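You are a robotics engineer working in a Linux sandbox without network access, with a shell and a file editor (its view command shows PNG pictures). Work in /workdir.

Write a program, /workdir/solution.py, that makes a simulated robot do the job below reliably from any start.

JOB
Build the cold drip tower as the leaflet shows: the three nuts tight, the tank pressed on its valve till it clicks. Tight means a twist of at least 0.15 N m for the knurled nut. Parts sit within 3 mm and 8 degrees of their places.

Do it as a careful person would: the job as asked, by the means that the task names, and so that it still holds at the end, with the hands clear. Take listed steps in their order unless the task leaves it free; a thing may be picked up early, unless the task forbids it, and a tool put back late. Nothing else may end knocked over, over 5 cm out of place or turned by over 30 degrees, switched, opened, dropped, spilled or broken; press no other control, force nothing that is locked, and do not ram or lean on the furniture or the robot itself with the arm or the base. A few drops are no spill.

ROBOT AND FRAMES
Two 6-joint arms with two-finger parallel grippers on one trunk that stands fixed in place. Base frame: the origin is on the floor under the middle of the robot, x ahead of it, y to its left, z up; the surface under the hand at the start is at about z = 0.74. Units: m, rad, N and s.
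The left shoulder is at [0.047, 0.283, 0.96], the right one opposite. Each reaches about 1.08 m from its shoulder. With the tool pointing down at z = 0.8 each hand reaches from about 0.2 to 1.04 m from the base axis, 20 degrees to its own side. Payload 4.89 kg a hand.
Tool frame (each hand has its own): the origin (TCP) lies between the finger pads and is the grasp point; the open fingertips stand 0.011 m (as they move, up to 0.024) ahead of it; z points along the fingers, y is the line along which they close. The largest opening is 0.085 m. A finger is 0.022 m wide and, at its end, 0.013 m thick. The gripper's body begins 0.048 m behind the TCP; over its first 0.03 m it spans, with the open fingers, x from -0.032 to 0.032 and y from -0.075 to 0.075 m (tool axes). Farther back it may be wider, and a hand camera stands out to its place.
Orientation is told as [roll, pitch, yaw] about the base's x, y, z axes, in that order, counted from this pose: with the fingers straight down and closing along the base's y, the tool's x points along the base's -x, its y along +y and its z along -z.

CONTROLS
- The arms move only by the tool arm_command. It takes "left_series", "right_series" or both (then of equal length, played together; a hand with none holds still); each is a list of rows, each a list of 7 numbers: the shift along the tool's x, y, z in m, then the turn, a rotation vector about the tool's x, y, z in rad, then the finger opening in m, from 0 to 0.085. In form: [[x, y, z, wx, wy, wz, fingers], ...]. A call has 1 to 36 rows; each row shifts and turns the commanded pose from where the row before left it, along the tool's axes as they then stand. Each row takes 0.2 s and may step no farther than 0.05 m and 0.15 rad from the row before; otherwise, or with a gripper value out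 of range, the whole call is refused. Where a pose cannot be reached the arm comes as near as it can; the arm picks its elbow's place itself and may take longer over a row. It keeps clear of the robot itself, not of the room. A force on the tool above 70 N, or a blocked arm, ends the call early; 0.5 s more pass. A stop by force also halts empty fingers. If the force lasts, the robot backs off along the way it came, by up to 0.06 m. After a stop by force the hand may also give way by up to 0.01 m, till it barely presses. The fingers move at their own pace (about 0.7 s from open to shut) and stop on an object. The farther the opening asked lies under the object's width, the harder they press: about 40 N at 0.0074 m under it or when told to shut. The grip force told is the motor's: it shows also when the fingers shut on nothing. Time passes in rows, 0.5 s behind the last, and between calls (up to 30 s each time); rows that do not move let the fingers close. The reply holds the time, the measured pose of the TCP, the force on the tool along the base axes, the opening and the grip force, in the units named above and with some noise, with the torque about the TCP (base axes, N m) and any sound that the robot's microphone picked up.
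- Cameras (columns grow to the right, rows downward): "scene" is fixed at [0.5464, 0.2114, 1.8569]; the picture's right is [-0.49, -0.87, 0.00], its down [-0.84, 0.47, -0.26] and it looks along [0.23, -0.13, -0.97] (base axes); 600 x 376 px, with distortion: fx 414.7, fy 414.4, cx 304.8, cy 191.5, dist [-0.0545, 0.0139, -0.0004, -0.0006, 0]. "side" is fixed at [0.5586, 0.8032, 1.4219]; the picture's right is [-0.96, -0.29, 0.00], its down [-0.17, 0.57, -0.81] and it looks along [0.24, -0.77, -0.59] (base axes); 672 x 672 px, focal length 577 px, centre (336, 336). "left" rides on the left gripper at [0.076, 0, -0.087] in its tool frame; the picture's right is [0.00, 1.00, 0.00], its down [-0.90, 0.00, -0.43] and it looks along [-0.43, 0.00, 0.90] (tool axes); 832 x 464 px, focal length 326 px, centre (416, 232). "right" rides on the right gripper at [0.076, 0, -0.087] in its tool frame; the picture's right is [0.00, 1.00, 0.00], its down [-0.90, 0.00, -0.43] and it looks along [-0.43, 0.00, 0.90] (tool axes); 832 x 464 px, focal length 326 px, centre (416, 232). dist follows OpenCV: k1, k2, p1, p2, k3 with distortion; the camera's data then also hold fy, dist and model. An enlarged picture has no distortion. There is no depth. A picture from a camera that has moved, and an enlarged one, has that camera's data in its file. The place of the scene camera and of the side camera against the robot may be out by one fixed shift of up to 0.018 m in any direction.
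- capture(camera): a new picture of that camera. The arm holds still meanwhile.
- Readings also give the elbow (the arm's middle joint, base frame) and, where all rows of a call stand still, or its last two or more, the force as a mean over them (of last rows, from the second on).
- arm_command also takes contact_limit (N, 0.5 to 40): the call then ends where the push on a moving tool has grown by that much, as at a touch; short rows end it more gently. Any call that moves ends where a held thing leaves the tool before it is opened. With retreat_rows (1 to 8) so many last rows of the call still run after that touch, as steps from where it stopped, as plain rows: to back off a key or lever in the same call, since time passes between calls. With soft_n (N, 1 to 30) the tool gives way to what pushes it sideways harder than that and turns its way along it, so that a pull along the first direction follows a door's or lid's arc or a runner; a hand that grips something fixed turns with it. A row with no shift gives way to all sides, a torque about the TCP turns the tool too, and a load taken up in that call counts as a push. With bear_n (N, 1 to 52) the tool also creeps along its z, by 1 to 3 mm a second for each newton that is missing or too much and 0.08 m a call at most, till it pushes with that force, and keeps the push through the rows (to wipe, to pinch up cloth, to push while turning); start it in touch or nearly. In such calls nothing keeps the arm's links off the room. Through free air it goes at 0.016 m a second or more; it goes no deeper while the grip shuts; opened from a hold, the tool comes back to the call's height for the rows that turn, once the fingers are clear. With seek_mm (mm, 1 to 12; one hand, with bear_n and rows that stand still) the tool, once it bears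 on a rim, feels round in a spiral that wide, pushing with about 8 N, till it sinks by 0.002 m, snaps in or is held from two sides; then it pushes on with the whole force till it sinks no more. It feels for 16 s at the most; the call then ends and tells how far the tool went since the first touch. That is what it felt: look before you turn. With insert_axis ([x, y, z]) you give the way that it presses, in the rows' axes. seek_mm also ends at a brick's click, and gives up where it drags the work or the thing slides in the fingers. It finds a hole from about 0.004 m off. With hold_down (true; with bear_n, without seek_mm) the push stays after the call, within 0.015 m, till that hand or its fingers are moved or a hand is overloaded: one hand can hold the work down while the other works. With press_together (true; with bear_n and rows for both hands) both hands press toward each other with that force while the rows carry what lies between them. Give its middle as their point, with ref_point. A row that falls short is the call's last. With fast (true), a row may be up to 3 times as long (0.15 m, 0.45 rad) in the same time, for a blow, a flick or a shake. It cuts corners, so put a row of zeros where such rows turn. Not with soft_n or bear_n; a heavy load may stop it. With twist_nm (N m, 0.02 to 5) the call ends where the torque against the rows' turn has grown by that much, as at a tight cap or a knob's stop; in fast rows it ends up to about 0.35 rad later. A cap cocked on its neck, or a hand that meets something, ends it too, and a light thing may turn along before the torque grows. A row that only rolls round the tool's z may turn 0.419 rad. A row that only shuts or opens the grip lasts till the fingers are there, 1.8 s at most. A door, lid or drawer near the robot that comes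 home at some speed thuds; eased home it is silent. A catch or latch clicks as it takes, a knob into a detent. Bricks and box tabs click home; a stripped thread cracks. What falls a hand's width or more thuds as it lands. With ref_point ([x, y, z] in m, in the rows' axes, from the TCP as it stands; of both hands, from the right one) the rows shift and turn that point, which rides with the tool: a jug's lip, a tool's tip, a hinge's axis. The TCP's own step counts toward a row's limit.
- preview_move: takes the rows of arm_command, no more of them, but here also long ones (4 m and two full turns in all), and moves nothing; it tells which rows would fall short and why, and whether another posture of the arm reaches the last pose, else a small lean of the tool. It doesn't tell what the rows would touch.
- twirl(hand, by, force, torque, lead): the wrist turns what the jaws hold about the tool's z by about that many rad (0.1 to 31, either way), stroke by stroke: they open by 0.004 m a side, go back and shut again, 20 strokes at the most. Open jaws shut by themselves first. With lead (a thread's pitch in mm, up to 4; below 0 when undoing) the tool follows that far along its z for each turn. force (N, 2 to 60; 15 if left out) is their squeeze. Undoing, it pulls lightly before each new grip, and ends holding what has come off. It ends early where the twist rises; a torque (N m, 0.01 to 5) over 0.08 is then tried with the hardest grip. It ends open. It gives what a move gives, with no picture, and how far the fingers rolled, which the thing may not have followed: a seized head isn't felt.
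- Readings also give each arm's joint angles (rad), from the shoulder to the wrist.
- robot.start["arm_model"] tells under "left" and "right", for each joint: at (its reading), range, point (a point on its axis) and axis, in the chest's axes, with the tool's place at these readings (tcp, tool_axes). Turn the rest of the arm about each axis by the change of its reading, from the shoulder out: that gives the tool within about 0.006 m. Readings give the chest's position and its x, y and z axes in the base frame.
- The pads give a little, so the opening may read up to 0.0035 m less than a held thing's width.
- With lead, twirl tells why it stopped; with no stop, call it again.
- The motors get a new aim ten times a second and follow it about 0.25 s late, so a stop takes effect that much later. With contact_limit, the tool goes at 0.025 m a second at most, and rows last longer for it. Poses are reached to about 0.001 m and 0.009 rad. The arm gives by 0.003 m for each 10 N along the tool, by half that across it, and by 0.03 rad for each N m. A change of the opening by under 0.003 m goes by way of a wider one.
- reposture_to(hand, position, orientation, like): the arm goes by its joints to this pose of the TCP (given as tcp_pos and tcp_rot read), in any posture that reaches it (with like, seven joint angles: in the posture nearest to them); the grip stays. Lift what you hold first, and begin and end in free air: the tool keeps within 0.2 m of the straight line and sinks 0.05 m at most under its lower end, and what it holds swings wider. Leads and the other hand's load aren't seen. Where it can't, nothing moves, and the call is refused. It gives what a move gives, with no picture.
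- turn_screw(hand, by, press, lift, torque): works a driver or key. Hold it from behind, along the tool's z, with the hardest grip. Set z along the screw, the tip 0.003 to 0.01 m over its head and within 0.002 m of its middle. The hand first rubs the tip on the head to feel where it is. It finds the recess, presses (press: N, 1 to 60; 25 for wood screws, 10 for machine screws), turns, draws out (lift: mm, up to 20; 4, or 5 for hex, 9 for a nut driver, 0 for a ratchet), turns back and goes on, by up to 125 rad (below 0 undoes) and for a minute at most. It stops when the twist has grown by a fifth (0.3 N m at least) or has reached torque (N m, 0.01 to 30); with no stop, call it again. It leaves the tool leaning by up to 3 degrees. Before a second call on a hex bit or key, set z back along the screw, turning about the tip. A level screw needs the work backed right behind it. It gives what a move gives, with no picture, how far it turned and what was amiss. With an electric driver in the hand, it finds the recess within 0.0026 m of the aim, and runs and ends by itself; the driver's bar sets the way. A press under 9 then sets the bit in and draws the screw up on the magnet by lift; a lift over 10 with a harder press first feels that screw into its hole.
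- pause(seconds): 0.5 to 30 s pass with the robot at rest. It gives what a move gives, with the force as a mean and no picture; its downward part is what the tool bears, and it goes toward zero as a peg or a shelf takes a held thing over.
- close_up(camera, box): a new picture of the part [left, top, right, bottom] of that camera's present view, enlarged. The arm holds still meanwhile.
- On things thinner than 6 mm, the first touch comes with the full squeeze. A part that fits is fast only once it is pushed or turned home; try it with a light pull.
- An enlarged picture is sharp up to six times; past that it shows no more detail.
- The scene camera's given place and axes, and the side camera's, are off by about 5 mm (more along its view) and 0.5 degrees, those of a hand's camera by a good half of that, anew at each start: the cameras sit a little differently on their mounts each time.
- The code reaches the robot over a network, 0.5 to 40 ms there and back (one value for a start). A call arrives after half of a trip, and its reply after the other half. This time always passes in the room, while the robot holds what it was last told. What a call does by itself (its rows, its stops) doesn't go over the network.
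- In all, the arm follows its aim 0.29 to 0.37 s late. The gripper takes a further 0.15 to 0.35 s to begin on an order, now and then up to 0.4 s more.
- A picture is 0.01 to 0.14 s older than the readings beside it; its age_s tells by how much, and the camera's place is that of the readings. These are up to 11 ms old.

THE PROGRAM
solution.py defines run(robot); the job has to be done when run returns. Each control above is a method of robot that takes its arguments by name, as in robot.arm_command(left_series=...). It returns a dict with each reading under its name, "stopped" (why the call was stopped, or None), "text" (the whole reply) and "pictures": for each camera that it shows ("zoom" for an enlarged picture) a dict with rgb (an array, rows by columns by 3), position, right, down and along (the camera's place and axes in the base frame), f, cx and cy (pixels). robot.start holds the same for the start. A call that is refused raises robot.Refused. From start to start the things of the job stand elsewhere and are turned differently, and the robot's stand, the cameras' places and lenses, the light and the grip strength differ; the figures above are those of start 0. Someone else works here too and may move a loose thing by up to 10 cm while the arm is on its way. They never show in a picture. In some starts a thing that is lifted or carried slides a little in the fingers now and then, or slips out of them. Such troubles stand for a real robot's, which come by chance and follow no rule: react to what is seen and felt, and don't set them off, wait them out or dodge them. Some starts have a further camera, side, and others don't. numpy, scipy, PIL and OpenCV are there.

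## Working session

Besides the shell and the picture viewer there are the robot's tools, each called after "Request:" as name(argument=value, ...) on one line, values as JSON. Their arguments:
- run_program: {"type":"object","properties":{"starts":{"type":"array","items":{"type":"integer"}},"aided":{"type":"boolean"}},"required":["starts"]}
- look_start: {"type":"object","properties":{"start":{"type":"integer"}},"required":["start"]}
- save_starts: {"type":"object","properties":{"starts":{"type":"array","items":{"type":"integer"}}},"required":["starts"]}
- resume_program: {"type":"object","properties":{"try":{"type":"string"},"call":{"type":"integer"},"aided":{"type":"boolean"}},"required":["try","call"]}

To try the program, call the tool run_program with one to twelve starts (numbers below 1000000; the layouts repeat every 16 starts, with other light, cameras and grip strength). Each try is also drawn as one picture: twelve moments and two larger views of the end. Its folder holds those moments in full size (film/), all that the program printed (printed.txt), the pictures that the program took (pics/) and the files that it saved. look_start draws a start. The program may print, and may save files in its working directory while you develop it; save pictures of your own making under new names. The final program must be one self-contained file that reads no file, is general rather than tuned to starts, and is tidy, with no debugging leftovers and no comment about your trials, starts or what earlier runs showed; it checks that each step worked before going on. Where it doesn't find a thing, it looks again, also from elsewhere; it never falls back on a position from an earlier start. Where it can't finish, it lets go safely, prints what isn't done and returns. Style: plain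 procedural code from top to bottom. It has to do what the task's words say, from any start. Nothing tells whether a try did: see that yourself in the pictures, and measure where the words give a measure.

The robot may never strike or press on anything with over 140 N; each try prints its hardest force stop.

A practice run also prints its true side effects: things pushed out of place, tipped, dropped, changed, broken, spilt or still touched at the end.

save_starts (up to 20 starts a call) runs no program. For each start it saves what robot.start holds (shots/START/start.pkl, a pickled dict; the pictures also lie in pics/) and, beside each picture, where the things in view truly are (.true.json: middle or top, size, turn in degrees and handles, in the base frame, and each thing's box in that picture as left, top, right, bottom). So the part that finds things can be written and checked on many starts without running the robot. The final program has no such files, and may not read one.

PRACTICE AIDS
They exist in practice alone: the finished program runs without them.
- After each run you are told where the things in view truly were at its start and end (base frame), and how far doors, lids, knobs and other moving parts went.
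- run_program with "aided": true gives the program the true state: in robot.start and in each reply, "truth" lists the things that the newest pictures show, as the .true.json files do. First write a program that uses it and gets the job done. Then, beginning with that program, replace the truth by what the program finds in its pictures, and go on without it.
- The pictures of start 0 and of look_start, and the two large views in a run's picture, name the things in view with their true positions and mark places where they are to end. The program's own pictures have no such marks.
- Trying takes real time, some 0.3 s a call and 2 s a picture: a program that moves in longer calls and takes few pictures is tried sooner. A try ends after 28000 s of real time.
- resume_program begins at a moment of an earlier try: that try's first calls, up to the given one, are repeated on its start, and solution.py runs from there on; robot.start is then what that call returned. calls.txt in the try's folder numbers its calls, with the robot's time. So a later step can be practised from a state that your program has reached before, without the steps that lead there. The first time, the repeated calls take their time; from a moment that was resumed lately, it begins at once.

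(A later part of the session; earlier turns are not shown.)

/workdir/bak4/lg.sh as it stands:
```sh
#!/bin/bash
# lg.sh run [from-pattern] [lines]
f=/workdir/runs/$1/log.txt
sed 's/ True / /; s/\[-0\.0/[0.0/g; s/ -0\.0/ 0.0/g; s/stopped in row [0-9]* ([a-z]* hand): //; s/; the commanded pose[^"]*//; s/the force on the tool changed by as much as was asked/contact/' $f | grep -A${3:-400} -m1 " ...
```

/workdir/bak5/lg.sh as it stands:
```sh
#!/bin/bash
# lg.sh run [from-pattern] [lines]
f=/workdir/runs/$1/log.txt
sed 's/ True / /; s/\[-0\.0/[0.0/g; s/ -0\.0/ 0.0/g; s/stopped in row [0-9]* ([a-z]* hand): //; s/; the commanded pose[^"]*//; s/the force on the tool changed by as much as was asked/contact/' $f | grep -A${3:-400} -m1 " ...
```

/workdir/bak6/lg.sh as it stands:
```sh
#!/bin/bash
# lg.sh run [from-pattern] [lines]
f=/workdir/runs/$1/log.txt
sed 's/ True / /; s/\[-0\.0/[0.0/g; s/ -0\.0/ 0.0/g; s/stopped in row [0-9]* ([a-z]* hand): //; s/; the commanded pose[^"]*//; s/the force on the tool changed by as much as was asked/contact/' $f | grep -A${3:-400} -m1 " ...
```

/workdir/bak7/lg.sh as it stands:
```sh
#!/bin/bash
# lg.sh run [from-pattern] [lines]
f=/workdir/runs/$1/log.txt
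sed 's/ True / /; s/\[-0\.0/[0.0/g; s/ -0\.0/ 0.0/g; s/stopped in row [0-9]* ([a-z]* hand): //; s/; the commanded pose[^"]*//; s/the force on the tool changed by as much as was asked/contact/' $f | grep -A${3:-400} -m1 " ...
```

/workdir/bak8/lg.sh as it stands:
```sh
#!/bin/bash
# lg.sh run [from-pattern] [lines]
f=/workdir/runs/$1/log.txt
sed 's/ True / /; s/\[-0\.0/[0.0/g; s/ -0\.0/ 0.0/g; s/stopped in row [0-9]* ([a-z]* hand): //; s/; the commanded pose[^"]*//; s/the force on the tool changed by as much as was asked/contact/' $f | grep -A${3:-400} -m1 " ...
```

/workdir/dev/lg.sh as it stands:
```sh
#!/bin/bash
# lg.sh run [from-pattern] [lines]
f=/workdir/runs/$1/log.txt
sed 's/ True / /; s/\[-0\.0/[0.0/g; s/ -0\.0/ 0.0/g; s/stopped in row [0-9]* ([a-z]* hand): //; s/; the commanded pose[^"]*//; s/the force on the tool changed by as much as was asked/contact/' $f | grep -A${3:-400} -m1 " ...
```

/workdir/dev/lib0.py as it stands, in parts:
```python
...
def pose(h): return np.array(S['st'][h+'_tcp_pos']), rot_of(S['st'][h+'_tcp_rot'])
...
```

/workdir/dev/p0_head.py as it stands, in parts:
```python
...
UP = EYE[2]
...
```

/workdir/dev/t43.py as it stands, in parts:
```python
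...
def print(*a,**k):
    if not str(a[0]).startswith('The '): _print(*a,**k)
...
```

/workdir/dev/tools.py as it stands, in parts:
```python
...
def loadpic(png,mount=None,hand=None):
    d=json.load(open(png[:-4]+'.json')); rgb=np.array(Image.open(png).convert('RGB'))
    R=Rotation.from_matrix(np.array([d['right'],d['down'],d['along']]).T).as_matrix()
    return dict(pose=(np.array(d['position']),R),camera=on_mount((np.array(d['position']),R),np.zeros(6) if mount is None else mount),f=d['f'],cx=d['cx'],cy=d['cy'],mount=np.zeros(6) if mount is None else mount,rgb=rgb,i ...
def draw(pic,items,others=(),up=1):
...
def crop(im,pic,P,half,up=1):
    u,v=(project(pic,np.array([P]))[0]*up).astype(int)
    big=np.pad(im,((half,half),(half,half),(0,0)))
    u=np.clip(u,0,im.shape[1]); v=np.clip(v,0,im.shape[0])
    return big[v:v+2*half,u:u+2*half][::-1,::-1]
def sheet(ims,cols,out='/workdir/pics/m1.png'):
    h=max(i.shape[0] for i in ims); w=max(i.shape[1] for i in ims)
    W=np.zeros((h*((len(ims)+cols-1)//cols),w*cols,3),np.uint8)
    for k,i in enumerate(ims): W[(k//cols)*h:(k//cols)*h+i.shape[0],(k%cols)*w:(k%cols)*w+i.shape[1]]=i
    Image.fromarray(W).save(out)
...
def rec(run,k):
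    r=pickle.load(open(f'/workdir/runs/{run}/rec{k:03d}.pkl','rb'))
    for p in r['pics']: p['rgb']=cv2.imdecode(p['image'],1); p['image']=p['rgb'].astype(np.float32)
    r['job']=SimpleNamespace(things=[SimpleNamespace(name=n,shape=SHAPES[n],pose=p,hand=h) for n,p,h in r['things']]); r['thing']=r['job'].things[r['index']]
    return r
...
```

Request:
run_program(starts=[276,277,278,279,280,281,282,283,284,285,286,287], aided=true)

```text
start 276: the program ran to its end; ended at 804 s after 351 calls; force stops 0; side effects: none; picture: runs/039_start276/film.png
truly, at the start (base frame, m): tower base middle [0.791, 0.033, 0.757], turned -102.0 degrees; dark leg middle [0.928, -0.135, 0.807], turned -90.0 degrees; pale leg middle [0.866, -0.135, 0.798], turned -90.0 degrees; dark leg middle [0.928, -0.215, 0.807], turned -90.0 degrees; pale leg middle [0.866, -0.215, 0.798], turned -90.0 degrees; dark leg middle [0.928, -0.295, 0.807], turned -90.0 degrees; pale leg middle [0.866, -0.295, 0.798], turned -90.0 degrees; dark deck middle [0.875, 0.38, 0.766], turned -90.0 degrees; pale deck middle [0.725, 0.38, 0.766], turned -90.0 degrees; coffee carafe middle [0.86, -0.406, 0.778], turned -137.0 degrees; filter cup middle [1.064, -0.23, 0.773], turned 157.0 degrees; filter sieve middle [0.676, -0.302, 0.772], turned -152.0 degrees; shower plate middle [0.929, 0.182, 0.751], turned -67.0 degrees; drip valve middle [0.656, -0.026, 0.761], turned 44.0 degrees; tank lid middle [0.758, -0.434, 0.751], turned 83.0 degrees; knurled nut middle [1.001, 0.019, 0.748], turned -5.0 degrees
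truly, at the end (base frame, m): tower base middle [0.812, 0.131, 0.757], turned -90.0 degrees; dark leg middle [0.852, 0.131, 0.822], turned -90.0 degrees; pale leg middle [0.866, -0.135, 0.798], turned -90.0 degrees; dark leg middle [0.776, 0.183, 0.822], turned -90.0 degrees; pale leg middle [0.866, -0.215, 0.798], turned -90.0 degrees; dark leg middle [0.776, 0.079, 0.822], turned -90.0 degrees; pale leg middle [0.866, -0.295, 0.798], turned -90.0 degrees; dark deck middle [0.813, 0.132, 0.865], turned -90.0 degrees; pale deck middle [0.725, 0.38, 0.766], turned -90.0 degrees; coffee carafe middle [0.795, 0.131, 0.798], turned -92.0 degrees; filter cup middle [0.796, 0.132, 0.878], turned -173.0 degrees; filter sieve middle [0.656, -0.033, 0.752], turned 51.0 degrees; shower plate middle [0.929, 0.182, 0.751], turned -67.0 degrees; drip valve middle [0.659, -0.066, 0.759], turned -37.0 degrees; tank lid middle [0.758, -0.434, 0.751], turned 83.0 degrees; knurled nut middle [1.001, 0.019, 0.748], turned -5.0 degrees
The base is in place.
The carafe is in place.
The dark leg is in place.
The dark leg is in place.
The dark leg is in place.
The dark deck is in place.
The cup is in place.
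Stopped: the sieve is nowhere to be seen. Not in place: pale deck, pale leg, pale leg, pale leg, tank, lid, valve, nut, nut, nut, plate, sieve

start 277: the program ran to its end; ended at 1776 s after 776 calls; force stops 0; side effects: none; picture: runs/039_start277/film.png
truly, at the start (base frame, m): tower base middle [0.806, 0.043, 0.757], turned 76.0 degrees; dark leg middle [0.928, -0.185, 0.807], turned -90.0 degrees; pale leg middle [0.866, -0.185, 0.798], turned -90.0 degrees; dark leg middle [0.928, -0.265, 0.807], turned -90.0 degrees; pale leg middle [0.866, -0.265, 0.798], turned -90.0 degrees; dark leg middle [0.928, -0.345, 0.807], turned -90.0 degrees; pale leg middle [0.866, -0.345, 0.798], turned -90.0 degrees; dark deck middle [0.872, 0.324, 0.766], turned -91.0 degrees; pale deck middle [0.722, 0.328, 0.766], turned -91.0 degrees; coffee carafe middle [0.801, -0.272, 0.783], turned 42.0 degrees; filter cup middle [1.046, -0.247, 0.773], turned -84.0 degrees; filter sieve middle [0.895, -0.098, 0.767], turned -61.0 degrees; shower plate middle [0.668, 0.066, 0.751], turned -137.0 degrees; drip valve middle [0.642, -0.019, 0.761], turned 23.0 degrees; tank lid middle [0.703, -0.319, 0.756], turned -16.0 degrees; knurled nut middle [0.989, 0.026, 0.748], turned -112.0 degrees
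truly, at the end (base frame, m): tower base middle [0.787, 0.068, 0.757], turned -90.0 degrees; dark leg middle [0.827, 0.068, 0.822], turned -92.0 degrees; pale leg middle [0.826, 0.069, 0.924], turned -97.0 degrees; dark leg middle [0.751, 0.12, 0.822], turned -94.0 degrees; pale leg middle [0.751, 0.12, 0.924], turned -99.0 degrees; dark leg middle [0.752, 0.016, 0.822], turned -94.0 degrees; pale leg middle [0.752, 0.016, 0.923], turned -9.0 degrees; dark deck middle [0.788, 0.068, 0.865], turned -90.0 degrees; pale deck middle [0.788, 0.068, 0.96], turned -90.0 degrees; coffee carafe middle [0.772, 0.068, 0.798], turned 72.0 degrees; filter cup middle [0.77, 0.068, 0.878], turned -75.0 degrees; filter sieve middle [0.77, 0.069, 0.876], turned -62.0 degrees; shower plate middle [0.77, 0.069, 0.917], turned -137.0 degrees; drip valve middle [0.77, 0.068, 0.966], turned 38.0 degrees; tank lid middle [0.77, 0.067, 1.061], turned 14.0 degrees; knurled nut middle [0.826, 0.069, 0.973], turned -164.0 degrees
The base is in place.
The carafe is in place.
The dark leg is in place.
The dark leg is in place.
The dark leg is in place.
The dark deck is in place.
The cup is in place.
The sieve is in place.
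The plate is in place.
The pale leg is in place.
The pale leg is in place.
The pale leg is in place.
The pale deck is in place.
The nut is in place.
The nut is in place.
The nut is in place.
The valve is in place.
The tank is in place.
The lid is in place.

start 278: the program ran to its end; ended at 1683 s after 732 calls; force stops 0; side effects: none; picture: runs/039_start278/film.png
truly, at the start (base frame, m): tower base middle [0.822, -0.028, 0.757], turned -78.0 degrees; dark leg middle [0.928, -0.185, 0.807], turned -90.0 degrees; pale leg middle [0.866, -0.185, 0.798], turned -90.0 degrees; dark leg middle [0.928, -0.265, 0.807], turned -90.0 degrees; pale leg middle [0.866, -0.265, 0.798], turned -90.0 degrees; dark leg middle [0.928, -0.345, 0.807], turned -90.0 degrees; pale leg middle [0.866, -0.345, 0.798], turned -90.0 degrees; dark deck middle [0.861, 0.341, 0.766], turned -90.0 degrees; pale deck middle [0.711, 0.342, 0.766], turned -90.0 degrees; coffee carafe middle [0.761, -0.3, 0.783], turned -64.0 degrees; filter cup middle [0.683, -0.078, 0.773], turned 162.0 degrees; filter sieve middle [0.815, -0.175, 0.772], turned -22.0 degrees; shower plate middle [0.662, 0.12, 0.751], turned 179.0 degrees; drip valve middle [0.734, -0.218, 0.766], turned -66.0 degrees; tank lid middle [0.718, -0.446, 0.751], turned 4.0 degrees; knurled nut middle [0.985, 0.362, 0.748], turned -12.0 degrees
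truly, at the end (base frame, m): tower base middle [0.799, 0.09, 0.757], turned -90.0 degrees; dark leg middle [0.84, 0.091, 0.822], turned -93.0 degrees; pale leg middle [0.84, 0.091, 0.924], turned -7.0 degrees; dark leg middle [0.764, 0.142, 0.822], turned -93.0 degrees; pale leg middle [0.764, 0.142, 0.923], turned -97.0 degrees; dark leg middle [0.764, 0.038, 0.822], turned -94.0 degrees; pale leg middle [0.764, 0.038, 0.923], turned -98.0 degrees; dark deck middle [0.801, 0.09, 0.865], turned -90.0 degrees; pale deck middle [0.801, 0.09, 0.96], turned -89.0 degrees; coffee carafe middle [0.784, 0.091, 0.798], turned -33.0 degrees; filter cup middle [0.783, 0.09, 0.878], turned 178.0 degrees; filter sieve middle [0.784, 0.091, 0.876], turned -7.0 degrees; shower plate middle [0.782, 0.09, 0.917], turned -151.0 degrees; drip valve middle [0.783, 0.091, 0.966], turned -32.0 degrees; tank lid middle [0.783, 0.09, 1.061], turned 49.0 degrees; knurled nut middle [0.839, 0.091, 0.973], turned -121.0 degrees
The base is in place.
The carafe is in place.
The dark leg is in place.
The dark leg is in place.
The dark leg is in place.
The dark deck is in place.
The cup is in place.
The sieve is in place.
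The plate is in place.
The pale leg is in place.
The pale leg is in place.
The pale leg is in place.
The pale deck is in place.
The nut is in place.
The nut is in place.
The nut is in place.
The valve is in place.
The tank is in place.
The lid is in place.

start 279: the program ran to its end; ended at 1759 s after 803 calls; force stops 0; side effects: none; picture: runs/039_start279/film.png
truly, at the start (base frame, m): tower base middle [0.79, 0.099, 0.757], turned -110.0 degrees; dark leg middle [0.928, -0.085, 0.807], turned -90.0 degrees; pale leg middle [0.866, -0.085, 0.798], turned -90.0 degrees; dark leg middle [0.928, -0.165, 0.807], turned -90.0 degrees; pale leg middle [0.866, -0.165, 0.798], turned -90.0 degrees; dark leg middle [0.928, -0.245, 0.807], turned -90.0 degrees; pale leg middle [0.866, -0.245, 0.798], turned -90.0 degrees; dark deck middle [0.88, 0.437, 0.766], turned -88.0 degrees; pale deck middle [0.731, 0.433, 0.766], turned -88.0 degrees; coffee carafe middle [0.69, -0.155, 0.783], turned -69.0 degrees; filter cup middle [0.964, 0.026, 0.773], turned -50.0 degrees; filter sieve middle [0.792, -0.188, 0.772], turned 3.0 degrees; shower plate middle [0.786, 0.245, 0.751], turned 161.0 degrees; drip valve middle [0.672, -0.266, 0.766], turned -5.0 degrees; tank lid middle [0.892, -0.394, 0.751], turned -111.0 degrees; knurled nut middle [0.966, 0.239, 0.748], turned 171.0 degrees
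truly, at the end (base frame, m): tower base middle [0.812, 0.127, 0.757], turned -90.0 degrees; dark leg middle [0.853, 0.127, 0.822], turned -94.0 degrees; pale leg middle [0.852, 0.127, 0.923], turned -98.0 degrees; dark leg middle [0.777, 0.179, 0.822], turned -94.0 degrees; pale leg middle [0.777, 0.179, 0.923], turned -98.0 degrees; dark leg middle [0.777, 0.075, 0.822], turned -94.0 degrees; pale leg middle [0.777, 0.075, 0.924], turned -99.0 degrees; dark deck middle [0.814, 0.127, 0.865], turned -90.0 degrees; pale deck middle [0.814, 0.126, 0.96], turned -90.0 degrees; coffee carafe middle [0.798, 0.128, 0.798], turned -55.0 degrees; filter cup middle [0.797, 0.127, 0.878], turned -36.0 degrees; filter sieve middle [0.797, 0.127, 0.876], turned 14.0 degrees; shower plate middle [0.797, 0.128, 0.917], turned -169.0 degrees; drip valve middle [0.797, 0.126, 0.966], turned -129.0 degrees; tank lid middle [0.797, 0.126, 1.061], turned -78.0 degrees; knurled nut middle [0.852, 0.127, 0.973], turned 175.0 degrees
The base is in place.
The carafe is in place.
The dark leg is in place.
The dark leg is in place.
The dark leg is in place.
The dark deck is in place.
The cup is in place.
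The sieve is in place.
The plate is in place.
The pale leg is in place.
The pale leg is in place.
The pale leg is in place.
The pale deck is in place.
The nut is in place.
The nut is in place.
The nut is in place.
The valve is in place.
The tank is in place.
The lid is in place.

start 280: the program ran to its end; ended at 1593 s after 695 calls; force stops 0; side effects: none; picture: runs/039_start280/film.png
truly, at the start (base frame, m): tower base middle [0.811, 0.115, 0.757], turned -90.0 degrees; dark leg middle [0.928, -0.085, 0.807], turned -90.0 degrees; pale leg middle [0.866, -0.085, 0.798], turned -90.0 degrees; dark leg middle [0.928, -0.165, 0.807], turned -90.0 degrees; pale leg middle [0.866, -0.165, 0.798], turned -90.0 degrees; dark leg middle [0.928, -0.245, 0.807], turned -90.0 degrees; pale leg middle [0.866, -0.245, 0.798], turned -90.0 degrees; dark deck middle [0.875, 0.43, 0.766], turned -90.0 degrees; pale deck middle [0.725, 0.43, 0.766], turned -90.0 degrees; coffee carafe middle [0.953, -0.363, 0.778], turned -92.0 degrees; filter cup middle [0.752, -0.068, 0.778], turned 1.0 degrees; filter sieve middle [0.737, 0.002, 0.767], turned 152.0 degrees; shower plate middle [0.676, 0.207, 0.751], turned 60.0 degrees; drip valve middle [0.799, -0.002, 0.761], turned -147.0 degrees; tank lid middle [0.813, -0.331, 0.751], turned -79.0 degrees; knurled nut middle [0.928, 0.203, 0.748], turned 20.0 degrees
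truly, at the end (base frame, m): tower base middle [0.788, 0.14, 0.757], turned -90.0 degrees; dark leg middle [0.828, 0.14, 0.822], turned -94.0 degrees; pale leg middle [0.827, 0.141, 0.924], turned -98.0 degrees; dark leg middle [0.752, 0.192, 0.822], turned -94.0 degrees; pale leg middle [0.752, 0.192, 0.923], turned -99.0 degrees; dark leg middle [0.752, 0.088, 0.822], turned -94.0 degrees; pale leg middle [0.752, 0.088, 0.923], turned -99.0 degrees; dark deck middle [0.789, 0.14, 0.865], turned -90.0 degrees; pale deck middle [0.789, 0.14, 0.96], turned -90.0 degrees; coffee carafe middle [0.772, 0.14, 0.798], turned -63.0 degrees; filter cup middle [0.771, 0.14, 0.878], turned 16.0 degrees; filter sieve middle [0.771, 0.14, 0.876], turned 91.0 degrees; shower plate middle [0.771, 0.14, 0.916], turned 60.0 degrees; drip valve middle [0.771, 0.14, 0.966], turned -161.0 degrees; tank lid middle [0.771, 0.139, 1.061], turned -34.0 degrees; knurled nut middle [0.752, 0.192, 0.973], turned 89.0 degrees
The base is in place.
The carafe is in place.
The dark leg is in place.
The dark leg is in place.
The dark leg is in place.
The dark deck is in place.
The cup is in place.
The sieve is in place.
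The plate is in place.
The pale leg is in place.
The pale leg is in place.
The pale leg is in place.
The pale deck is in place.
The nut is in place.
The nut is in place.
The nut is in place.
The valve is in place.
The tank is in place.
The lid is in place.

start 281: the program ran to its end; ended at 1685 s after 719 calls; force stops 0; side effects: none; picture: runs/039_start281/film.png
truly, at the start (base frame, m): tower base middle [0.811, 0.015, 0.757], turned -90.0 degrees; dark leg middle [0.928, -0.185, 0.807], turned -90.0 degrees; pale leg middle [0.866, -0.185, 0.798], turned -90.0 degrees; dark leg middle [0.928, -0.265, 0.807], turned -90.0 degrees; pale leg middle [0.866, -0.265, 0.798], turned -90.0 degrees; dark leg middle [0.928, -0.345, 0.807], turned -90.0 degrees; pale leg middle [0.866, -0.345, 0.798], turned -90.0 degrees; dark deck middle [0.859, 0.343, 0.766], turned -90.0 degrees; pale deck middle [0.709, 0.343, 0.766], turned -90.0 degrees; coffee carafe middle [1.071, -0.241, 0.778], turned 30.0 degrees; filter cup middle [0.959, 0.001, 0.773], turned -106.0 degrees; filter sieve middle [0.862, -0.108, 0.767], turned 126.0 degrees; shower plate middle [0.823, 0.134, 0.751], turned -96.0 degrees; drip valve middle [1.001, -0.441, 0.761], turned -141.0 degrees; tank lid middle [0.674, -0.041, 0.751], turned -129.0 degrees; knurled nut middle [0.723, 0.139, 0.748], turned -15.0 degrees
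truly, at the end (base frame, m): tower base middle [0.763, -0.04, 0.757], turned -90.0 degrees; dark leg middle [0.803, -0.04, 0.822], turned -93.0 degrees; pale leg middle [0.803, -0.039, 0.924], turned -8.0 degrees; dark leg middle [0.727, 0.012, 0.822], turned -94.0 degrees; pale leg middle [0.728, 0.012, 0.923], turned -99.0 degrees; dark leg middle [0.728, -0.092, 0.822], turned -94.0 degrees; pale leg middle [0.728, -0.092, 0.923], turned -98.0 degrees; dark deck middle [0.764, -0.04, 0.865], turned -90.0 degrees; pale deck middle [0.765, -0.041, 0.96], turned -90.0 degrees; coffee carafe middle [0.748, -0.04, 0.798], turned 16.0 degrees; filter cup middle [0.747, -0.04, 0.878], turned -105.0 degrees; filter sieve middle [0.747, -0.039, 0.876], turned 23.0 degrees; shower plate middle [0.747, -0.04, 0.917], turned -110.0 degrees; drip valve middle [0.748, -0.041, 0.966], turned -96.0 degrees; tank lid middle [0.748, -0.041, 1.061], turned -128.0 degrees; knurled nut middle [0.728, 0.012, 0.973], turned -59.0 degrees
The base is in place.
The carafe is in place.
The dark leg is in place.
The dark leg is in place.
The dark leg is in place.
The dark deck is in place.
The cup is in place.
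The sieve is in place.
The plate is in place.
The pale leg is in place.
The pale leg is in place.
The pale leg is in place.
The pale deck is in place.
The nut is in place.
The nut is in place.
The nut is in place.
The valve is in place.
The tank is in place.
The lid is in place.

start 282: the program ran to its end; ended at 1741 s after 732 calls; force stops 0; side effects: none; picture: runs/039_start282/film.png
truly, at the start (base frame, m): tower base middle [0.975, -0.002, 0.757], turned 13.0 degrees; dark leg middle [0.907, -0.178, 0.807], turned -90.0 degrees; pale leg middle [0.845, -0.177, 0.798], turned -90.0 degrees; dark leg middle [0.907, -0.258, 0.807], turned -90.0 degrees; pale leg middle [0.845, -0.257, 0.798], turned -90.0 degrees; dark leg middle [0.906, -0.338, 0.807], turned -90.0 degrees; pale leg middle [0.844, -0.337, 0.798], turned -90.0 degrees; dark deck middle [0.875, 0.33, 0.766], turned -90.0 degrees; pale deck middle [0.688, 0.108, 0.751], turned -92.0 degrees; coffee carafe middle [0.771, -0.49, 0.778], turned -16.0 degrees; filter cup middle [1.04, -0.3, 0.773], turned 50.0 degrees; filter sieve middle [0.752, -0.196, 0.772], turned 64.0 degrees; shower plate middle [0.661, -0.019, 0.751], turned -39.0 degrees; drip valve middle [0.892, -0.443, 0.761], turned -104.0 degrees; tank lid middle [0.668, -0.341, 0.756], turned -90.0 degrees; knurled nut middle [0.942, 0.13, 0.748], turned 133.0 degrees
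truly, at the end (base frame, m): tower base middle [0.774, -0.041, 0.757], turned -90.0 degrees; dark leg middle [0.815, -0.04, 0.822], turned -93.0 degrees; pale leg middle [0.814, -0.04, 0.924], turned -8.0 degrees; dark leg middle [0.739, 0.011, 0.822], turned -94.0 degrees; pale leg middle [0.739, 0.011, 0.924], turned -98.0 degrees; dark leg middle [0.739, -0.092, 0.822], turned -94.0 degrees; pale leg middle [0.739, -0.092, 0.923], turned -98.0 degrees; dark deck middle [0.776, -0.041, 0.865], turned -90.0 degrees; pale deck middle [0.775, -0.04, 0.96], turned -90.0 degrees; coffee carafe middle [0.759, -0.041, 0.798], turned 14.0 degrees; filter cup middle [0.758, -0.041, 0.878], turned 66.0 degrees; filter sieve middle [0.757, -0.041, 0.876], turned 9.0 degrees; shower plate middle [0.758, -0.041, 0.917], turned -40.0 degrees; drip valve middle [0.758, -0.04, 0.966], turned -74.0 degrees; tank lid middle [0.758, -0.04, 1.061], turned -74.0 degrees; knurled nut middle [0.739, 0.011, 0.973], turned 99.0 degrees
The base is in place.
The carafe is in place.
The dark leg is in place.
The dark leg is in place.
The dark leg is in place.
The dark deck is in place.
The cup is in place.
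The sieve is in place.
The plate is in place.
The pale leg is in place.
The pale leg is in place.
The pale leg is in place.
The pale deck is in place.
The nut is in place.
The nut is in place.
The nut is in place.
The valve is in place.
The tank is in place.
The lid is in place.

start 283: the program ran to its end; ended at 839 s after 418 calls; force stops 0; side effects: none; picture: runs/039_start283/film.png
truly, at the start (base frame, m): tower base middle [0.768, 0.075, 0.757], turned 6.0 degrees; dark leg middle [0.928, -0.085, 0.807], turned -90.0 degrees; pale leg middle [0.866, -0.085, 0.798], turned -90.0 degrees; dark leg middle [0.928, -0.165, 0.807], turned -90.0 degrees; pale leg middle [0.866, -0.165, 0.798], turned -90.0 degrees; dark leg middle [0.928, -0.245, 0.807], turned -90.0 degrees; pale leg middle [0.866, -0.245, 0.798], turned -90.0 degrees; dark deck middle [0.875, 0.43, 0.766], turned -90.0 degrees; pale deck middle [0.725, 0.43, 0.766], turned -90.0 degrees; coffee carafe middle [0.785, -0.253, 0.783], turned -90.0 degrees; filter cup middle [0.695, -0.246, 0.778], turned -171.0 degrees; filter sieve middle [0.797, -0.09, 0.772], turned 26.0 degrees; shower plate middle [0.757, 0.236, 0.751], turned 178.0 degrees; drip valve middle [0.904, -0.304, 0.761], turned -50.0 degrees; tank lid middle [0.707, -0.351, 0.751], turned -23.0 degrees; knurled nut middle [0.728, 0.308, 0.753], turned 47.0 degrees
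truly, at the end (base frame, m): tower base middle [0.787, 0.068, 0.757], turned -90.0 degrees; dark leg middle [0.828, 0.068, 0.822], turned -90.0 degrees; pale leg middle [0.866, -0.085, 0.798], turned -90.0 degrees; dark leg middle [0.752, 0.12, 0.822], turned -90.0 degrees; pale leg middle [0.866, -0.165, 0.798], turned -90.0 degrees; dark leg middle [0.752, 0.016, 0.822], turned -90.0 degrees; pale leg middle [0.866, -0.245, 0.798], turned -90.0 degrees; dark deck middle [0.789, 0.069, 0.865], turned -90.0 degrees; pale deck middle [0.725, 0.43, 0.766], turned -90.0 degrees; coffee carafe middle [0.772, 0.068, 0.798], turned -60.0 degrees; filter cup middle [0.772, 0.069, 0.878], turned -141.0 degrees; filter sieve middle [0.771, 0.069, 0.876], turned 24.0 degrees; shower plate middle [0.713, 0.166, 0.753], turned -125.0 degrees; drip valve middle [0.904, -0.304, 0.761], turned -50.0 degrees; tank lid middle [0.707, -0.351, 0.751], turned -23.0 degrees; knurled nut middle [0.728, 0.308, 0.753], turned 48.0 degrees
The base is in place.
The carafe is in place.
The dark leg is in place.
The dark leg is in place.
The dark leg is in place.
The dark deck is in place.
The cup is in place.
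The sieve is in place.
Stopped: the plate is nowhere to be seen. Not in place: pale deck, pale leg, pale leg, pale leg, tank, lid, valve, nut, nut, nut, plate

start 284: the program ran to its end; ended at 1609 s after 1249 calls; force stops 0; side effects: none; picture: runs/039_start284/film.png
truly, at the start (base frame, m): tower base middle [0.811, 0.015, 0.757], turned -90.0 degrees; dark leg middle [0.928, -0.185, 0.807], turned -90.0 degrees; pale leg middle [0.866, -0.185, 0.798], turned -90.0 degrees; dark leg middle [0.928, -0.265, 0.807], turned -90.0 degrees; pale leg middle [0.866, -0.265, 0.798], turned -90.0 degrees; dark leg middle [0.928, -0.345, 0.807], turned -90.0 degrees; pale leg middle [0.866, -0.345, 0.798], turned -90.0 degrees; dark deck middle [0.866, 0.333, 0.766], turned -92.0 degrees; pale deck middle [0.716, 0.338, 0.766], turned -92.0 degrees; coffee carafe middle [1.115, -0.379, 0.778], turned -117.0 degrees; filter cup middle [0.682, -0.061, 0.773], turned -37.0 degrees; filter sieve middle [0.897, -0.516, 0.767], turned -74.0 degrees; shower plate middle [0.68, 0.201, 0.756], turned -61.0 degrees; drip valve middle [0.962, 0.047, 0.761], turned -73.0 degrees; tank lid middle [0.772, -0.268, 0.756], turned -160.0 degrees; knurled nut middle [1.027, 0.065, 0.748], turned 31.0 degrees
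truly, at the end (base frame, m): tower base middle [0.776, 0.068, 0.757], turned -90.0 degrees; dark leg middle [0.817, 0.068, 0.822], turned -91.0 degrees; pale leg middle [0.816, 0.068, 0.923], turned -91.0 degrees; dark leg middle [0.741, 0.12, 0.822], turned -91.0 degrees; pale leg middle [0.74, 0.121, 0.923], turned -90.0 degrees; dark leg middle [0.741, 0.017, 0.822], turned -91.0 degrees; pale leg middle [0.741, 0.017, 0.923], turned -90.0 degrees; dark deck middle [0.778, 0.069, 0.865], turned -90.0 degrees; pale deck middle [0.778, 0.069, 0.96], turned -90.0 degrees; coffee carafe middle [0.76, 0.069, 0.798], turned -72.0 degrees; filter cup middle [0.762, 0.069, 0.878], turned 23.0 degrees; filter sieve middle [0.762, 0.068, 0.876], turned -15.0 degrees; shower plate middle [0.762, 0.069, 0.916], turned -54.0 degrees; drip valve middle [0.962, 0.047, 0.761], turned -73.0 degrees; tank lid middle [0.772, -0.268, 0.756], turned -160.0 degrees; knurled nut middle [1.027, 0.065, 0.748], turned 31.0 degrees
The base is in place.
The carafe is in place.
The dark leg is in place.
The dark leg is in place.
The dark leg is in place.
The dark deck is in place.
The cup is in place.
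The sieve is in place.
The plate is in place.
The pale leg is in place.
The pale leg is in place.
The pale leg is in place.
The pale deck is in place.
Stopped: the nut does not go into its place. Not in place: tank, lid, valve, nut, nut, nut

start 285: the program ran to its end; ended at 904 s after 487 calls; force stops 0; side effects: none; picture: runs/039_start285/film.png
truly, at the start (base frame, m): tower base middle [0.679, 0.014, 0.757], turned 95.0 degrees; dark leg middle [0.928, -0.185, 0.807], turned -90.0 degrees; pale leg middle [0.866, -0.185, 0.798], turned -90.0 degrees; dark leg middle [0.928, -0.265, 0.807], turned -90.0 degrees; pale leg middle [0.866, -0.265, 0.798], turned -90.0 degrees; dark leg middle [0.928, -0.345, 0.807], turned -90.0 degrees; pale leg middle [0.866, -0.345, 0.798], turned -90.0 degrees; dark deck middle [0.875, 0.33, 0.766], turned -90.0 degrees; pale deck middle [0.725, 0.33, 0.766], turned -90.0 degrees; coffee carafe middle [0.929, -0.502, 0.778], turned 19.0 degrees; filter cup middle [0.819, 0.012, 0.773], turned 162.0 degrees; filter sieve middle [0.661, -0.449, 0.767], turned -167.0 degrees; shower plate middle [0.863, 0.095, 0.751], turned -89.0 degrees; drip valve middle [0.77, -0.458, 0.761], turned 161.0 degrees; tank lid middle [1.115, -0.306, 0.751], turned -101.0 degrees; knurled nut middle [0.845, -0.066, 0.748], turned 113.0 degrees
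truly, at the end (base frame, m): tower base middle [0.752, -0.015, 0.757], turned -90.0 degrees; dark leg middle [0.792, -0.015, 0.822], turned -90.0 degrees; pale leg middle [0.792, -0.015, 0.923], turned -90.0 degrees; dark leg middle [0.717, 0.037, 0.822], turned -91.0 degrees; pale leg middle [0.717, 0.037, 0.924], turned -91.0 degrees; dark leg middle [0.717, -0.068, 0.822], turned -90.0 degrees; pale leg middle [0.717, -0.067, 0.923], turned -90.0 degrees; dark deck middle [0.754, -0.015, 0.865], turned -90.0 degrees; pale deck middle [0.754, -0.014, 0.96], turned -90.0 degrees; coffee carafe middle [0.737, -0.015, 0.798], turned 104.0 degrees; filter cup middle [0.736, -0.015, 0.878], turned 163.0 degrees; filter sieve middle [0.737, -0.015, 0.876], turned -66.0 degrees; shower plate middle [0.736, -0.015, 0.916], turned -105.0 degrees; drip valve middle [0.77, -0.458, 0.761], turned 161.0 degrees; tank lid middle [1.115, -0.306, 0.751], turned -101.0 degrees; knurled nut middle [0.845, -0.066, 0.748], turned 113.0 degrees
The base is in place.
The carafe is in place.
The dark leg is in place.
The dark leg is in place.
The dark leg is in place.
The dark deck is in place.
The cup is in place.
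The sieve is in place.
The plate is in place.
The pale leg is in place.
The pale leg is in place.
The pale leg is in place.
The pale deck is in place.
Stopped: the nut does not go into its place. Not in place: tank, lid, valve, nut, nut, nut

start 286: the program ran to its end; ended at 1658 s after 698 calls; force stops 0; side effects: none; picture: runs/039_start286/film.png
truly, at the start (base frame, m): tower base middle [0.815, 0.025, 0.757], turned -99.0 degrees; dark leg middle [0.928, -0.185, 0.807], turned -90.0 degrees; pale leg middle [0.866, -0.185, 0.798], turned -90.0 degrees; dark leg middle [0.928, -0.265, 0.807], turned -90.0 degrees; pale leg middle [0.866, -0.265, 0.798], turned -90.0 degrees; dark leg middle [0.928, -0.345, 0.807], turned -90.0 degrees; pale leg middle [0.866, -0.345, 0.798], turned -90.0 degrees; dark deck middle [0.875, 0.33, 0.766], turned -90.0 degrees; pale deck middle [0.725, 0.33, 0.766], turned -90.0 degrees; coffee carafe middle [0.673, -0.063, 0.778], turned -114.0 degrees; filter cup middle [0.977, -0.039, 0.773], turned -173.0 degrees; filter sieve middle [0.62, -0.338, 0.767], turned 172.0 degrees; shower plate middle [0.672, 0.106, 0.751], turned -6.0 degrees; drip valve middle [0.79, -0.449, 0.761], turned -57.0 degrees; tank lid middle [0.744, -0.259, 0.756], turned -87.0 degrees; knurled nut middle [0.634, 0.037, 0.748], turned -97.0 degrees
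truly, at the end (base frame, m): tower base middle [0.777, 0.044, 0.757], turned -90.0 degrees; dark leg middle [0.817, 0.044, 0.822], turned -93.0 degrees; pale leg middle [0.816, 0.044, 0.924], turned -97.0 degrees; dark leg middle [0.741, 0.095, 0.822], turned -94.0 degrees; pale leg middle [0.741, 0.095, 0.924], turned -99.0 degrees; dark leg middle [0.741, -0.008, 0.822], turned -94.0 degrees; pale leg middle [0.741, -0.008, 0.924], turned -99.0 degrees; dark deck middle [0.778, 0.044, 0.865], turned -90.0 degrees; pale deck middle [0.779, 0.044, 0.96], turned -89.0 degrees; coffee carafe middle [0.761, 0.044, 0.798], turned -99.0 degrees; filter cup middle [0.761, 0.043, 0.878], turned -158.0 degrees; filter sieve middle [0.761, 0.043, 0.876], turned -158.0 degrees; shower plate middle [0.76, 0.043, 0.917], turned 39.0 degrees; drip valve middle [0.761, 0.044, 0.966], turned -162.0 degrees; tank lid middle [0.761, 0.044, 1.061], turned -93.0 degrees; knurled nut middle [0.816, 0.044, 0.973], turned -139.0 degrees
The base is in place.
The carafe is in place.
The dark leg is in place.
The dark leg is in place.
The dark leg is in place.
The dark deck is in place.
The cup is in place.
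The sieve is in place.
The plate is in place.
The pale leg is in place.
The pale leg is in place.
The pale leg is in place.
The pale deck is in place.
The nut is in place.
The nut is in place.
The nut is in place.
The valve is in place.
The tank is in place.
The lid is in place.

start 287: the program ran to its end; ended at 350 s after 157 calls; force stops 0; side effects: none; picture: runs/039_start287/film.png
truly, at the start (base frame, m): tower base middle [0.842, 0.02, 0.757], turned -89.0 degrees; dark leg middle [0.928, -0.185, 0.807], turned -90.0 degrees; pale leg middle [0.866, -0.185, 0.798], turned -90.0 degrees; dark leg middle [0.928, -0.265, 0.807], turned -90.0 degrees; pale leg middle [0.866, -0.265, 0.798], turned -90.0 degrees; dark leg middle [0.928, -0.345, 0.807], turned -90.0 degrees; pale leg middle [0.866, -0.345, 0.798], turned -90.0 degrees; dark deck middle [0.864, 0.34, 0.766], turned -88.0 degrees; pale deck middle [0.714, 0.333, 0.766], turned -88.0 degrees; coffee carafe middle [1.0, -0.505, 0.778], turned -98.0 degrees; filter cup middle [0.681, -0.311, 0.778], turned -138.0 degrees; filter sieve middle [0.706, -0.451, 0.767], turned 97.0 degrees; shower plate middle [0.652, -0.011, 0.751], turned -68.0 degrees; drip valve middle [0.681, -0.08, 0.761], turned 33.0 degrees; tank lid middle [0.867, -0.472, 0.751], turned -20.0 degrees; knurled nut middle [0.72, 0.022, 0.748], turned -92.0 degrees
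truly, at the end (base frame, m): tower base middle [0.788, 0.08, 0.757], turned -90.0 degrees; dark leg middle [0.928, -0.185, 0.807], turned -90.0 degrees; pale leg middle [0.866, -0.185, 0.798], turned -90.0 degrees; dark leg middle [0.928, -0.265, 0.807], turned -90.0 degrees; pale leg middle [0.866, -0.265, 0.798], turned -90.0 degrees; dark leg middle [0.919, -0.333, 0.809], turned -100.0 degrees; pale leg middle [0.866, -0.345, 0.798], turned -90.0 degrees; dark deck middle [0.864, 0.34, 0.766], turned -88.0 degrees; pale deck middle [0.714, 0.333, 0.766], turned -88.0 degrees; coffee carafe middle [1.266, -0.319, 0.769], turned -172.0 degrees; filter cup middle [0.681, -0.311, 0.778], turned -138.0 degrees; filter sieve middle [0.706, -0.451, 0.767], turned 97.0 degrees; shower plate middle [0.652, -0.011, 0.751], turned -68.0 degrees; drip valve middle [0.681, -0.08, 0.761], turned 33.0 degrees; tank lid middle [0.867, -0.472, 0.751], turned -20.0 degrees; knurled nut middle [0.718, 0.49, 0.759], turned -87.0 degrees
The base is in place.
Stopped: the carafe is nowhere to be seen. Not in place: dark deck, pale deck, dark leg, dark leg, dark leg, pale leg, pale leg, pale leg, cup, carafe, tank, lid, valve, nut, nut, nut, plate, sieve
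```

```bash
cd /workdir; python3 dev/t40.py 039 | cut -c1-250; for r in 276:"MOVE sieve" 283:"MOVE plate" 287:"MOVE carafe"; do echo "=== $r"; dev/lg.sh 039_start${r%%:*} "${r#*:}" 22 200 | grep -v STATE; done
```

```text
039 276 BAD base(775,36) +12s  t0 F19 -> meas4
039 282 OK  nut(734,189) LIFT  t42 F -> hover
039 283 BAD base(769,59) LIFT  t0 F -> hover; dark deck(857,430) +4s  t7 F35 -> !
039 284 BAD 
039 285 BAD sieve(662,-449) +2s  t0 F23 -> !
039 287 BAD nut(720,22) +3s  t0 F32 -> !; carafe(1000,-505) +4s  t15 F38 -> !
12 {'base': (2, 13), 'carafe': (1, 15), 'dark leg': (0, 33), 'dark deck': (1, 15), 'cup': (0, 14), 'sieve': (1, 14), 'pale leg': (0, 28), 'plate': (0, 10), 'pale deck': (0, 12), 'nut': (2, 45), 'valve': (0, 8), 'tank': (0, 8), 'lid': (0, 10)}
=== 276:MOVE sieve
 377 == MOVE sieve [674.6 -301.9 747.0] y-0.0 l0.2 to [794.9 132.0 848.9] y30.9 l0.0
 384   hover s80 s82 d [-0.5 -0.4 0.0] l0.3 TRUE[1.8 0.3 -2.0] y-152 l0
 394   pick right tilt 15 w12  gap 0.0119 19.6
 400   DROP sieve [787.4 -47.2 867.7] y19.7 l0.6
 401     ! right ['heard: thud']
 804 END cpu 189
=== 283:MOVE plate
 558 == MOVE plate [756.2 235.8 741.2] y0.0 l1.4 to [771.5 68.6 904.6] y30.2 l0.0
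 839 END cpu 143
=== 287:MOVE carafe
 204 == MOVE carafe [1000.5 -504.7 741.0] y0.1 l1.0 to [772.4 79.8 760.1] y-90.0 l0.0
 211   hover c81 c80 d [-1.6 0.6 0.0] l0.2 TRUE[1.0 -0.9 -1.0] y-98 l0
 225   pick right tilt 15 w58  gap 0.0574 38.5
 229     ! right ['the held thing left the tool
 229     ! travel failed right [771.0 78.8 849.9] the held thing left the tool
 350 END cpu 119
```

```bash
cd /workdir; for r in 284 285; do echo "=== $r"; dev/lg.sh 039_start$r "MOVE nut" 400 170 | grep -v STATE | awk '{k=$2" "$3; if (k=="=> False" && prev ~ /== MOVE/) {skip++} else {if (held!="") print held}; held=""; if ($0 ~ /== MOVE/) held=$0; else if (!(k=="=> False" && prev ~ /== MOVE/)) print; prev=$0}' | head -50; done
```

```text
=== 284
 772 == MOVE nut [856.8 -100.2 738.5] y0.0 l6.5 to [816.3 67.6 971.8] y89.0 l0.0
 780   hover n83 n97 d [-1.7 -0.1 0.0] l1.5 
 792   pick right tilt 14 w24  gap 0.0235 33.5
 793   DROP nut [828.8 -129.5 812.7] y-1.4 l2.3
 838   look_again nut n95 n68 n63 n72 [822.8 -29.2 756.0] y180.0 l179.3
 838   => False nut [822.8 -29.2 756.0] y180.0 l179.3 seat [6.5 -96.8 -215.8]
 838 == MOVE nut [822.8 -29.2 756.0] y180.0 l179.3 to [724.0 -424.0 757.0] y180.0 l90.0
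 850   hover n82 n80 d [-0.1 -1.6 0.0] l179.4 
 859   pick right tilt 42 w24  gap 0.0218 30.4
 866   meas39 H90 moved [0.0 0.3 -3.4] seat moved [0.0 0.0 0.0] off [-0.6 0.1 9.1] y0.1 l91.8 
 872   lower [0.2 -0.3 -3.5] from [-0.3 0.0 3.1] F [-0.1, 0.4, 1.5] stop
 875   => nut [724.2 -424.3 753.5] y90.0 l89.6 seat [0.2 -0.3 -3.5]
 875 == MOVE nut [724.2 -424.3 753.5] y90.0 l89.6 to [816.3 67.6 971.8] y89.0 l0.0
 879   hover n77 n94 d [-2.6 0.8 0.0] l92.0 
 887   pick False right tilt 32 w24  gap 0.0363 0.1
 888   hover n91 n92 d [-0.3 -0.1 0.0] l92.0 
 898   pick False right tilt 30 w24  gap 0.0363 0.0
 900   hover n91 n92 d [-0.2 -0.2 0.0] l92.1 
 909   pick False right tilt 30 w24  gap 0.0363 0.1
 911   hover n89 n92 d [0.1 0.1 0.0] l92.1 
 919   pick False right tilt 30 w24  gap 0.0363 0.1
 921   hover n88 n88 d [0.2 0.0 0.0] l92.1 
 932   pick right tilt 30 w24  gap 0.0221 29.0
 946   meas40 H84 p91 p92 moved [1.9 1.0 -3.1] seat moved [1.2 -0.6 -0.2] off [1.6 1.5 17.1] y0.0 l1.2 
 950   meas41 H86 p91 p82 moved [-0.1 -0.1 -0.1] seat moved [0.5 -0.7 -0.3] off [-0.8 0.8 8.2] y0.0 l0.6 
 956   lower [0.4 -0.3 5.5] from [-0.1 -0.4 6.8] F [0.2, -0.3, 1.4] stop
 957   meas42 H81 p90 p82 moved [-0.3 0.3 0.0] seat moved [0.2 -0.8 -0.1] off [0.0 0.8 10.9] y0.0 l0.3 
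 960   meas43 H83 p89 p74 p79 moved [0.2 0.0 0.2] seat moved [0.5 -0.6 0.6] off [-0.1 0.2 7.0] y0.0 l0.2 
 965   lower [0.0 -0.5 5.4] from [-0.2 0.3 7.3] F [0.8, 0.2, 1.1] stop
 966   meas44 H86 p91 p94 moved [-0.1 -0.1 -0.3] seat moved [0.4 -0.4 -0.8] off [-0.4 -0.1 11.0] y0.0 l0.4 
 971   meas45 H81 p91 p93 moved [0.1 0.0 -0.1] seat moved [0.3 -0.5 -0.1] off [-0.4 1.7 6.7] y-0.0 l0.5 
 977   lower [0.0 0.7 5.9] from [-0.2 0.5 7.4] F [0.6, -1.1, 0.2] stop
 978   meas46 H81 p91 p88 moved [0.1 0.0 0.1] seat moved [0.1 -0.1 -0.1] off [-0.2 0.7 11.1] y0.0 l0.4 
 985   meas47 H85 p90 p92 moved [-0.2 0.1 0.1] seat moved [0.0 -0.2 -0.1] off [0.4 0.2 7.8] y0.0 l0.5 
 991   lower [0.7 -1.6 6.2] from [0.8 -1.2 7.8] F [0.2, 0.7, 0.3] stop
 992   meas48 H83 p89 p83 moved [0.1 -0.2 0.1] seat moved [0.3 -0.2 0.0] off [0.6 -1.2 10.6] y0.0 l0.3 
 995   meas49 H83 p89 p91 moved [0.1 0.2 -0.2] seat moved [0.0 -0.2 0.0] off [-0.8 0.7 7.2] y0.0 l0.3 
1001   lower [-1.6 -0.1 6.0] from [-1.4 -0.1 8.0] F [0.8, 0.7, 0.0] stop
1002   meas50 H90 p89 p86 moved [0.1 -0.1 0.1] seat moved [0.0 0.2 0.0] off [-1.6 -0.5 11.0] y0.0 l0.4 
1007   meas51 H86 p90 p94 moved [-0.2 0.1 -0.2] seat moved [0.0 -0.2 0.1] off [1.2 1.3 7.0] y0.0 l0.4 
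1012   lower [1.6 1.3 6.2] from [1.2 1.1 7.7] F [-0.9, -0.8, 1.4] stop
1013   meas52 H77 p89 p90 moved [0.0 -0.1 0.1] seat moved [0.1 0.0 -0.2] off [1.4 1.2 11.0] y0.0 l0.3 
1018   meas53 H84 p89 p88 moved [0.0 0.0 -0.1] seat moved [0.1 -0.2 0.0] off [0.0 -1.0 7.5] y0.0 l0.4 
1024   lower [0.1 -1.5 6.1] from [0.1 -1.6 7.2] F [0.2, 0.0, 0.8] stop
1025   meas54 H84 p90 p94 moved [0.0 -0.1 0.2] seat moved [-0.1 0.1 0.0] off [0.1 -1.6 11.5] y0.0 l0.4 
1031   meas55 H88 p90 p91 moved [0.0 0.2 0.1] seat moved [0.0 0.1 -0.2] off [-0.5 2.1 7.4] y0.0 l0.7 
1039   lower [-1.2 1.1 6.4] from [-1.1 1.3 7.1] F [-0.2, -0.1, 0.7] stop
1040   meas56 H94 p90 p86 moved [0.3 -0.1 0.1] seat moved [0.1 0.0 0.3] off [-1.4 1.2 10.5] y0.0 l0.3 
1040   => False nut [818.7 64.7 981.2] y-47.7 l0.3 seat [-1.4 1.2 10.5]
1040 == MOVE nut [818.7 64.7 981.2] y-47.7 l0.3 to [724.0 -160.0 745.0] y-47.7 l0.0
=== 285
 904 END cpu 112
```

```bash
cd /workdir; grep -v "meas\|lower\|STATE" runs/039_start285/log.txt | cut -c1-170 | sed -n '1,22p;$p'; grep -A30 "MOVE nut" runs/039_start285/log.txt | grep -v STATE | cut -c1-150 | head -12
cd dev; cat > t55.py <<'E'
from tools import *
ims=[]
for k in (39,41,43):
    r=rec('039_start284',k)
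    for p in r['pics']:
        im=draw(p,[(r['thing'].shape,r['thing'].pose)],up=2); ims.append(crop(im,p,r['thing'].pose[0]+0.008*UP,200,2))
for run,P in (('039_start276',(0.656,-0.033,0.752)),('039_start283',(0.713,0.166,0.753))):
    allf=[f for f in sorted(glob.glob(f'/workdir/runs/{run}/pics/*.png'),key=lambda f:int(os.path.basename(f).split('_')[0])) if 'zoom' not in f and not os.path.basename(f).startswith('000')]
    print(run,[os.path.basename(f)[:-4] for f in allf[8:]])
    while len(ims)%5: ims.append(ims[0]*0)
    for j in (0,1,2,4,6):
        p=loadpic(allf[-24:][j]); im=cv2.resize((255*(p['rgb']/255.)**0.7).astype(np.uint8),None,fx=3,fy=3,interpolation=cv2.INTER_CUBIC)
        ims.append(crop(im,p,P,200,3))
sheet([cv2.resize(i,(320,320)) for i in ims],5)
E
python3 t55.py
```

```text
  28 SURVEY b95 d94 p96 d95 d94 d93 p95 p96 p96 c87 c92 t90 l96 v90 n88 n88 n85 p93 s98 b97 d95 p96 d96 d97 d94 p96 p96 p97 c88 c92 t91 l97 v93 n89 n89 n88 p94 s99 cpu 36
  28 SITE [736.0 -16.0 740.0] y-90.0 l0.0 ['cup'] cpu 41
  28 == MOVE cup [819.4 12.0 740.9] y0.1 l0.5 to [772.0 -220.0 745.0] y0.1 l0.0
  62   hover True c97 c96 d [-0.9 -0.2 0.0] l0.2 TRUE[0.5 0.1 -0.9] y162 l0
  71   pick True right tilt 0 w46  gap 0.0459 23.5
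  84   => True cup [772.1 -220.2 744.6] y-14.8 l0.4 seat [0.1 -0.2 -0.4]
  84 == MOVE base [694.3 15.5 740.3] y94.5 l0.1 to [736.0 -16.0 740.0] y-90.0 l0.0
  93   hover True b85 b86 d [-0.3 1.1 0.0] l0.1 TRUE[0.4 -1.2 -0.3] y95 l0
 103   pick True left tilt 0 w70  gap 0.0676 19.2
 131   => True base [736.0 -15.6 740.2] y-90.1 l0.3 seat [-0.0 0.4 0.2]
 131 == MOVE carafe [929.5 -502.1 741.5] y0.4 l0.9 to [736.0 -15.6 760.2] y-90.1 l0.0
 138   hover True c84 c82 d [-1.7 0.5 0.0] l0.3 TRUE[1.3 -0.4 -1.5] y19 l0
 149   pick True right tilt 0 w58  gap 0.058 24.0
 153   DROP carafe [862.9 -472.0 816.6] y-0.5 l8.5
 223   look_again carafe c42 c28 c31 c16 c93 c58 c68 c69 [911.6 -484.3 768.8] y9.2 l89.9
 223   => False carafe [911.6 -484.3 768.8] y9.2 l89.9 seat [175.5 -468.7 8.7]
 223 == MOVE carafe [911.6 -484.3 768.8] y9.2 l89.9 to [868.0 -496.0 740.0] y9.2 l0.0
 223   => False carafe [911.6 -484.3 768.8] y9.2 l89.9 seat [43.6 11.7 28.8]
 223 == MOVE carafe [911.6 -484.3 768.8] y9.2 l89.9 to [892.0 -436.0 740.0] y9.2 l0.0
 223   => False carafe [911.6 -484.3 768.8] y9.2 l89.9 seat [19.6 -48.3 28.8]
 223 == MOVE carafe [911.6 -484.3 768.8] y9.2 l89.9 to [784.0 -352.0 745.0] y9.2 l0.0
 223   => False carafe [911.6 -484.3 768.8] y9.2 l89.9 seat [127.6 -132.3 23.8]
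 904 END cpu 112
 890 == MOVE nut [846.0 -65.7 739.3] y0.2 l3.5 to [792.0 -15.1 972.0] y90.0 l0.0
 890   => False nut [846.0 -65.7 739.3] y0.2 l3.5 seat [54.0 -50.6 -232.7]
 904 END cpu 112
039_start276 ['269_left', '271_left', '273_left', '275_left', '279_right', '281_right', '283_right', '285_right', '310_left', '312_left', '314_left', '316_left', '319_right', '321_right', '323_right', '326_right', '358_left', '360_left', '362_left', '364_left', '367_right', '369_right', '371_right', '374_right']
039_start283 ['205_left', '207_left', '209_left', '211_left', '215_right', '217_right', '219_right', '221_right', '239_left', '241_left', '243_left', '246_left', '249_right', '251_right', '253_right', '255_right', '353_left', '355_left', '357_left', '359_left', '362_right', '364_right', '366_right', '368_right', '385_left', '387_left', '389_left', '391_left', '394_right', '396_right', '399_right', '401_right', '425_left', '428_left', '430_left', '432_left', '435_right', '437_right', '439_right', '441_right']
```

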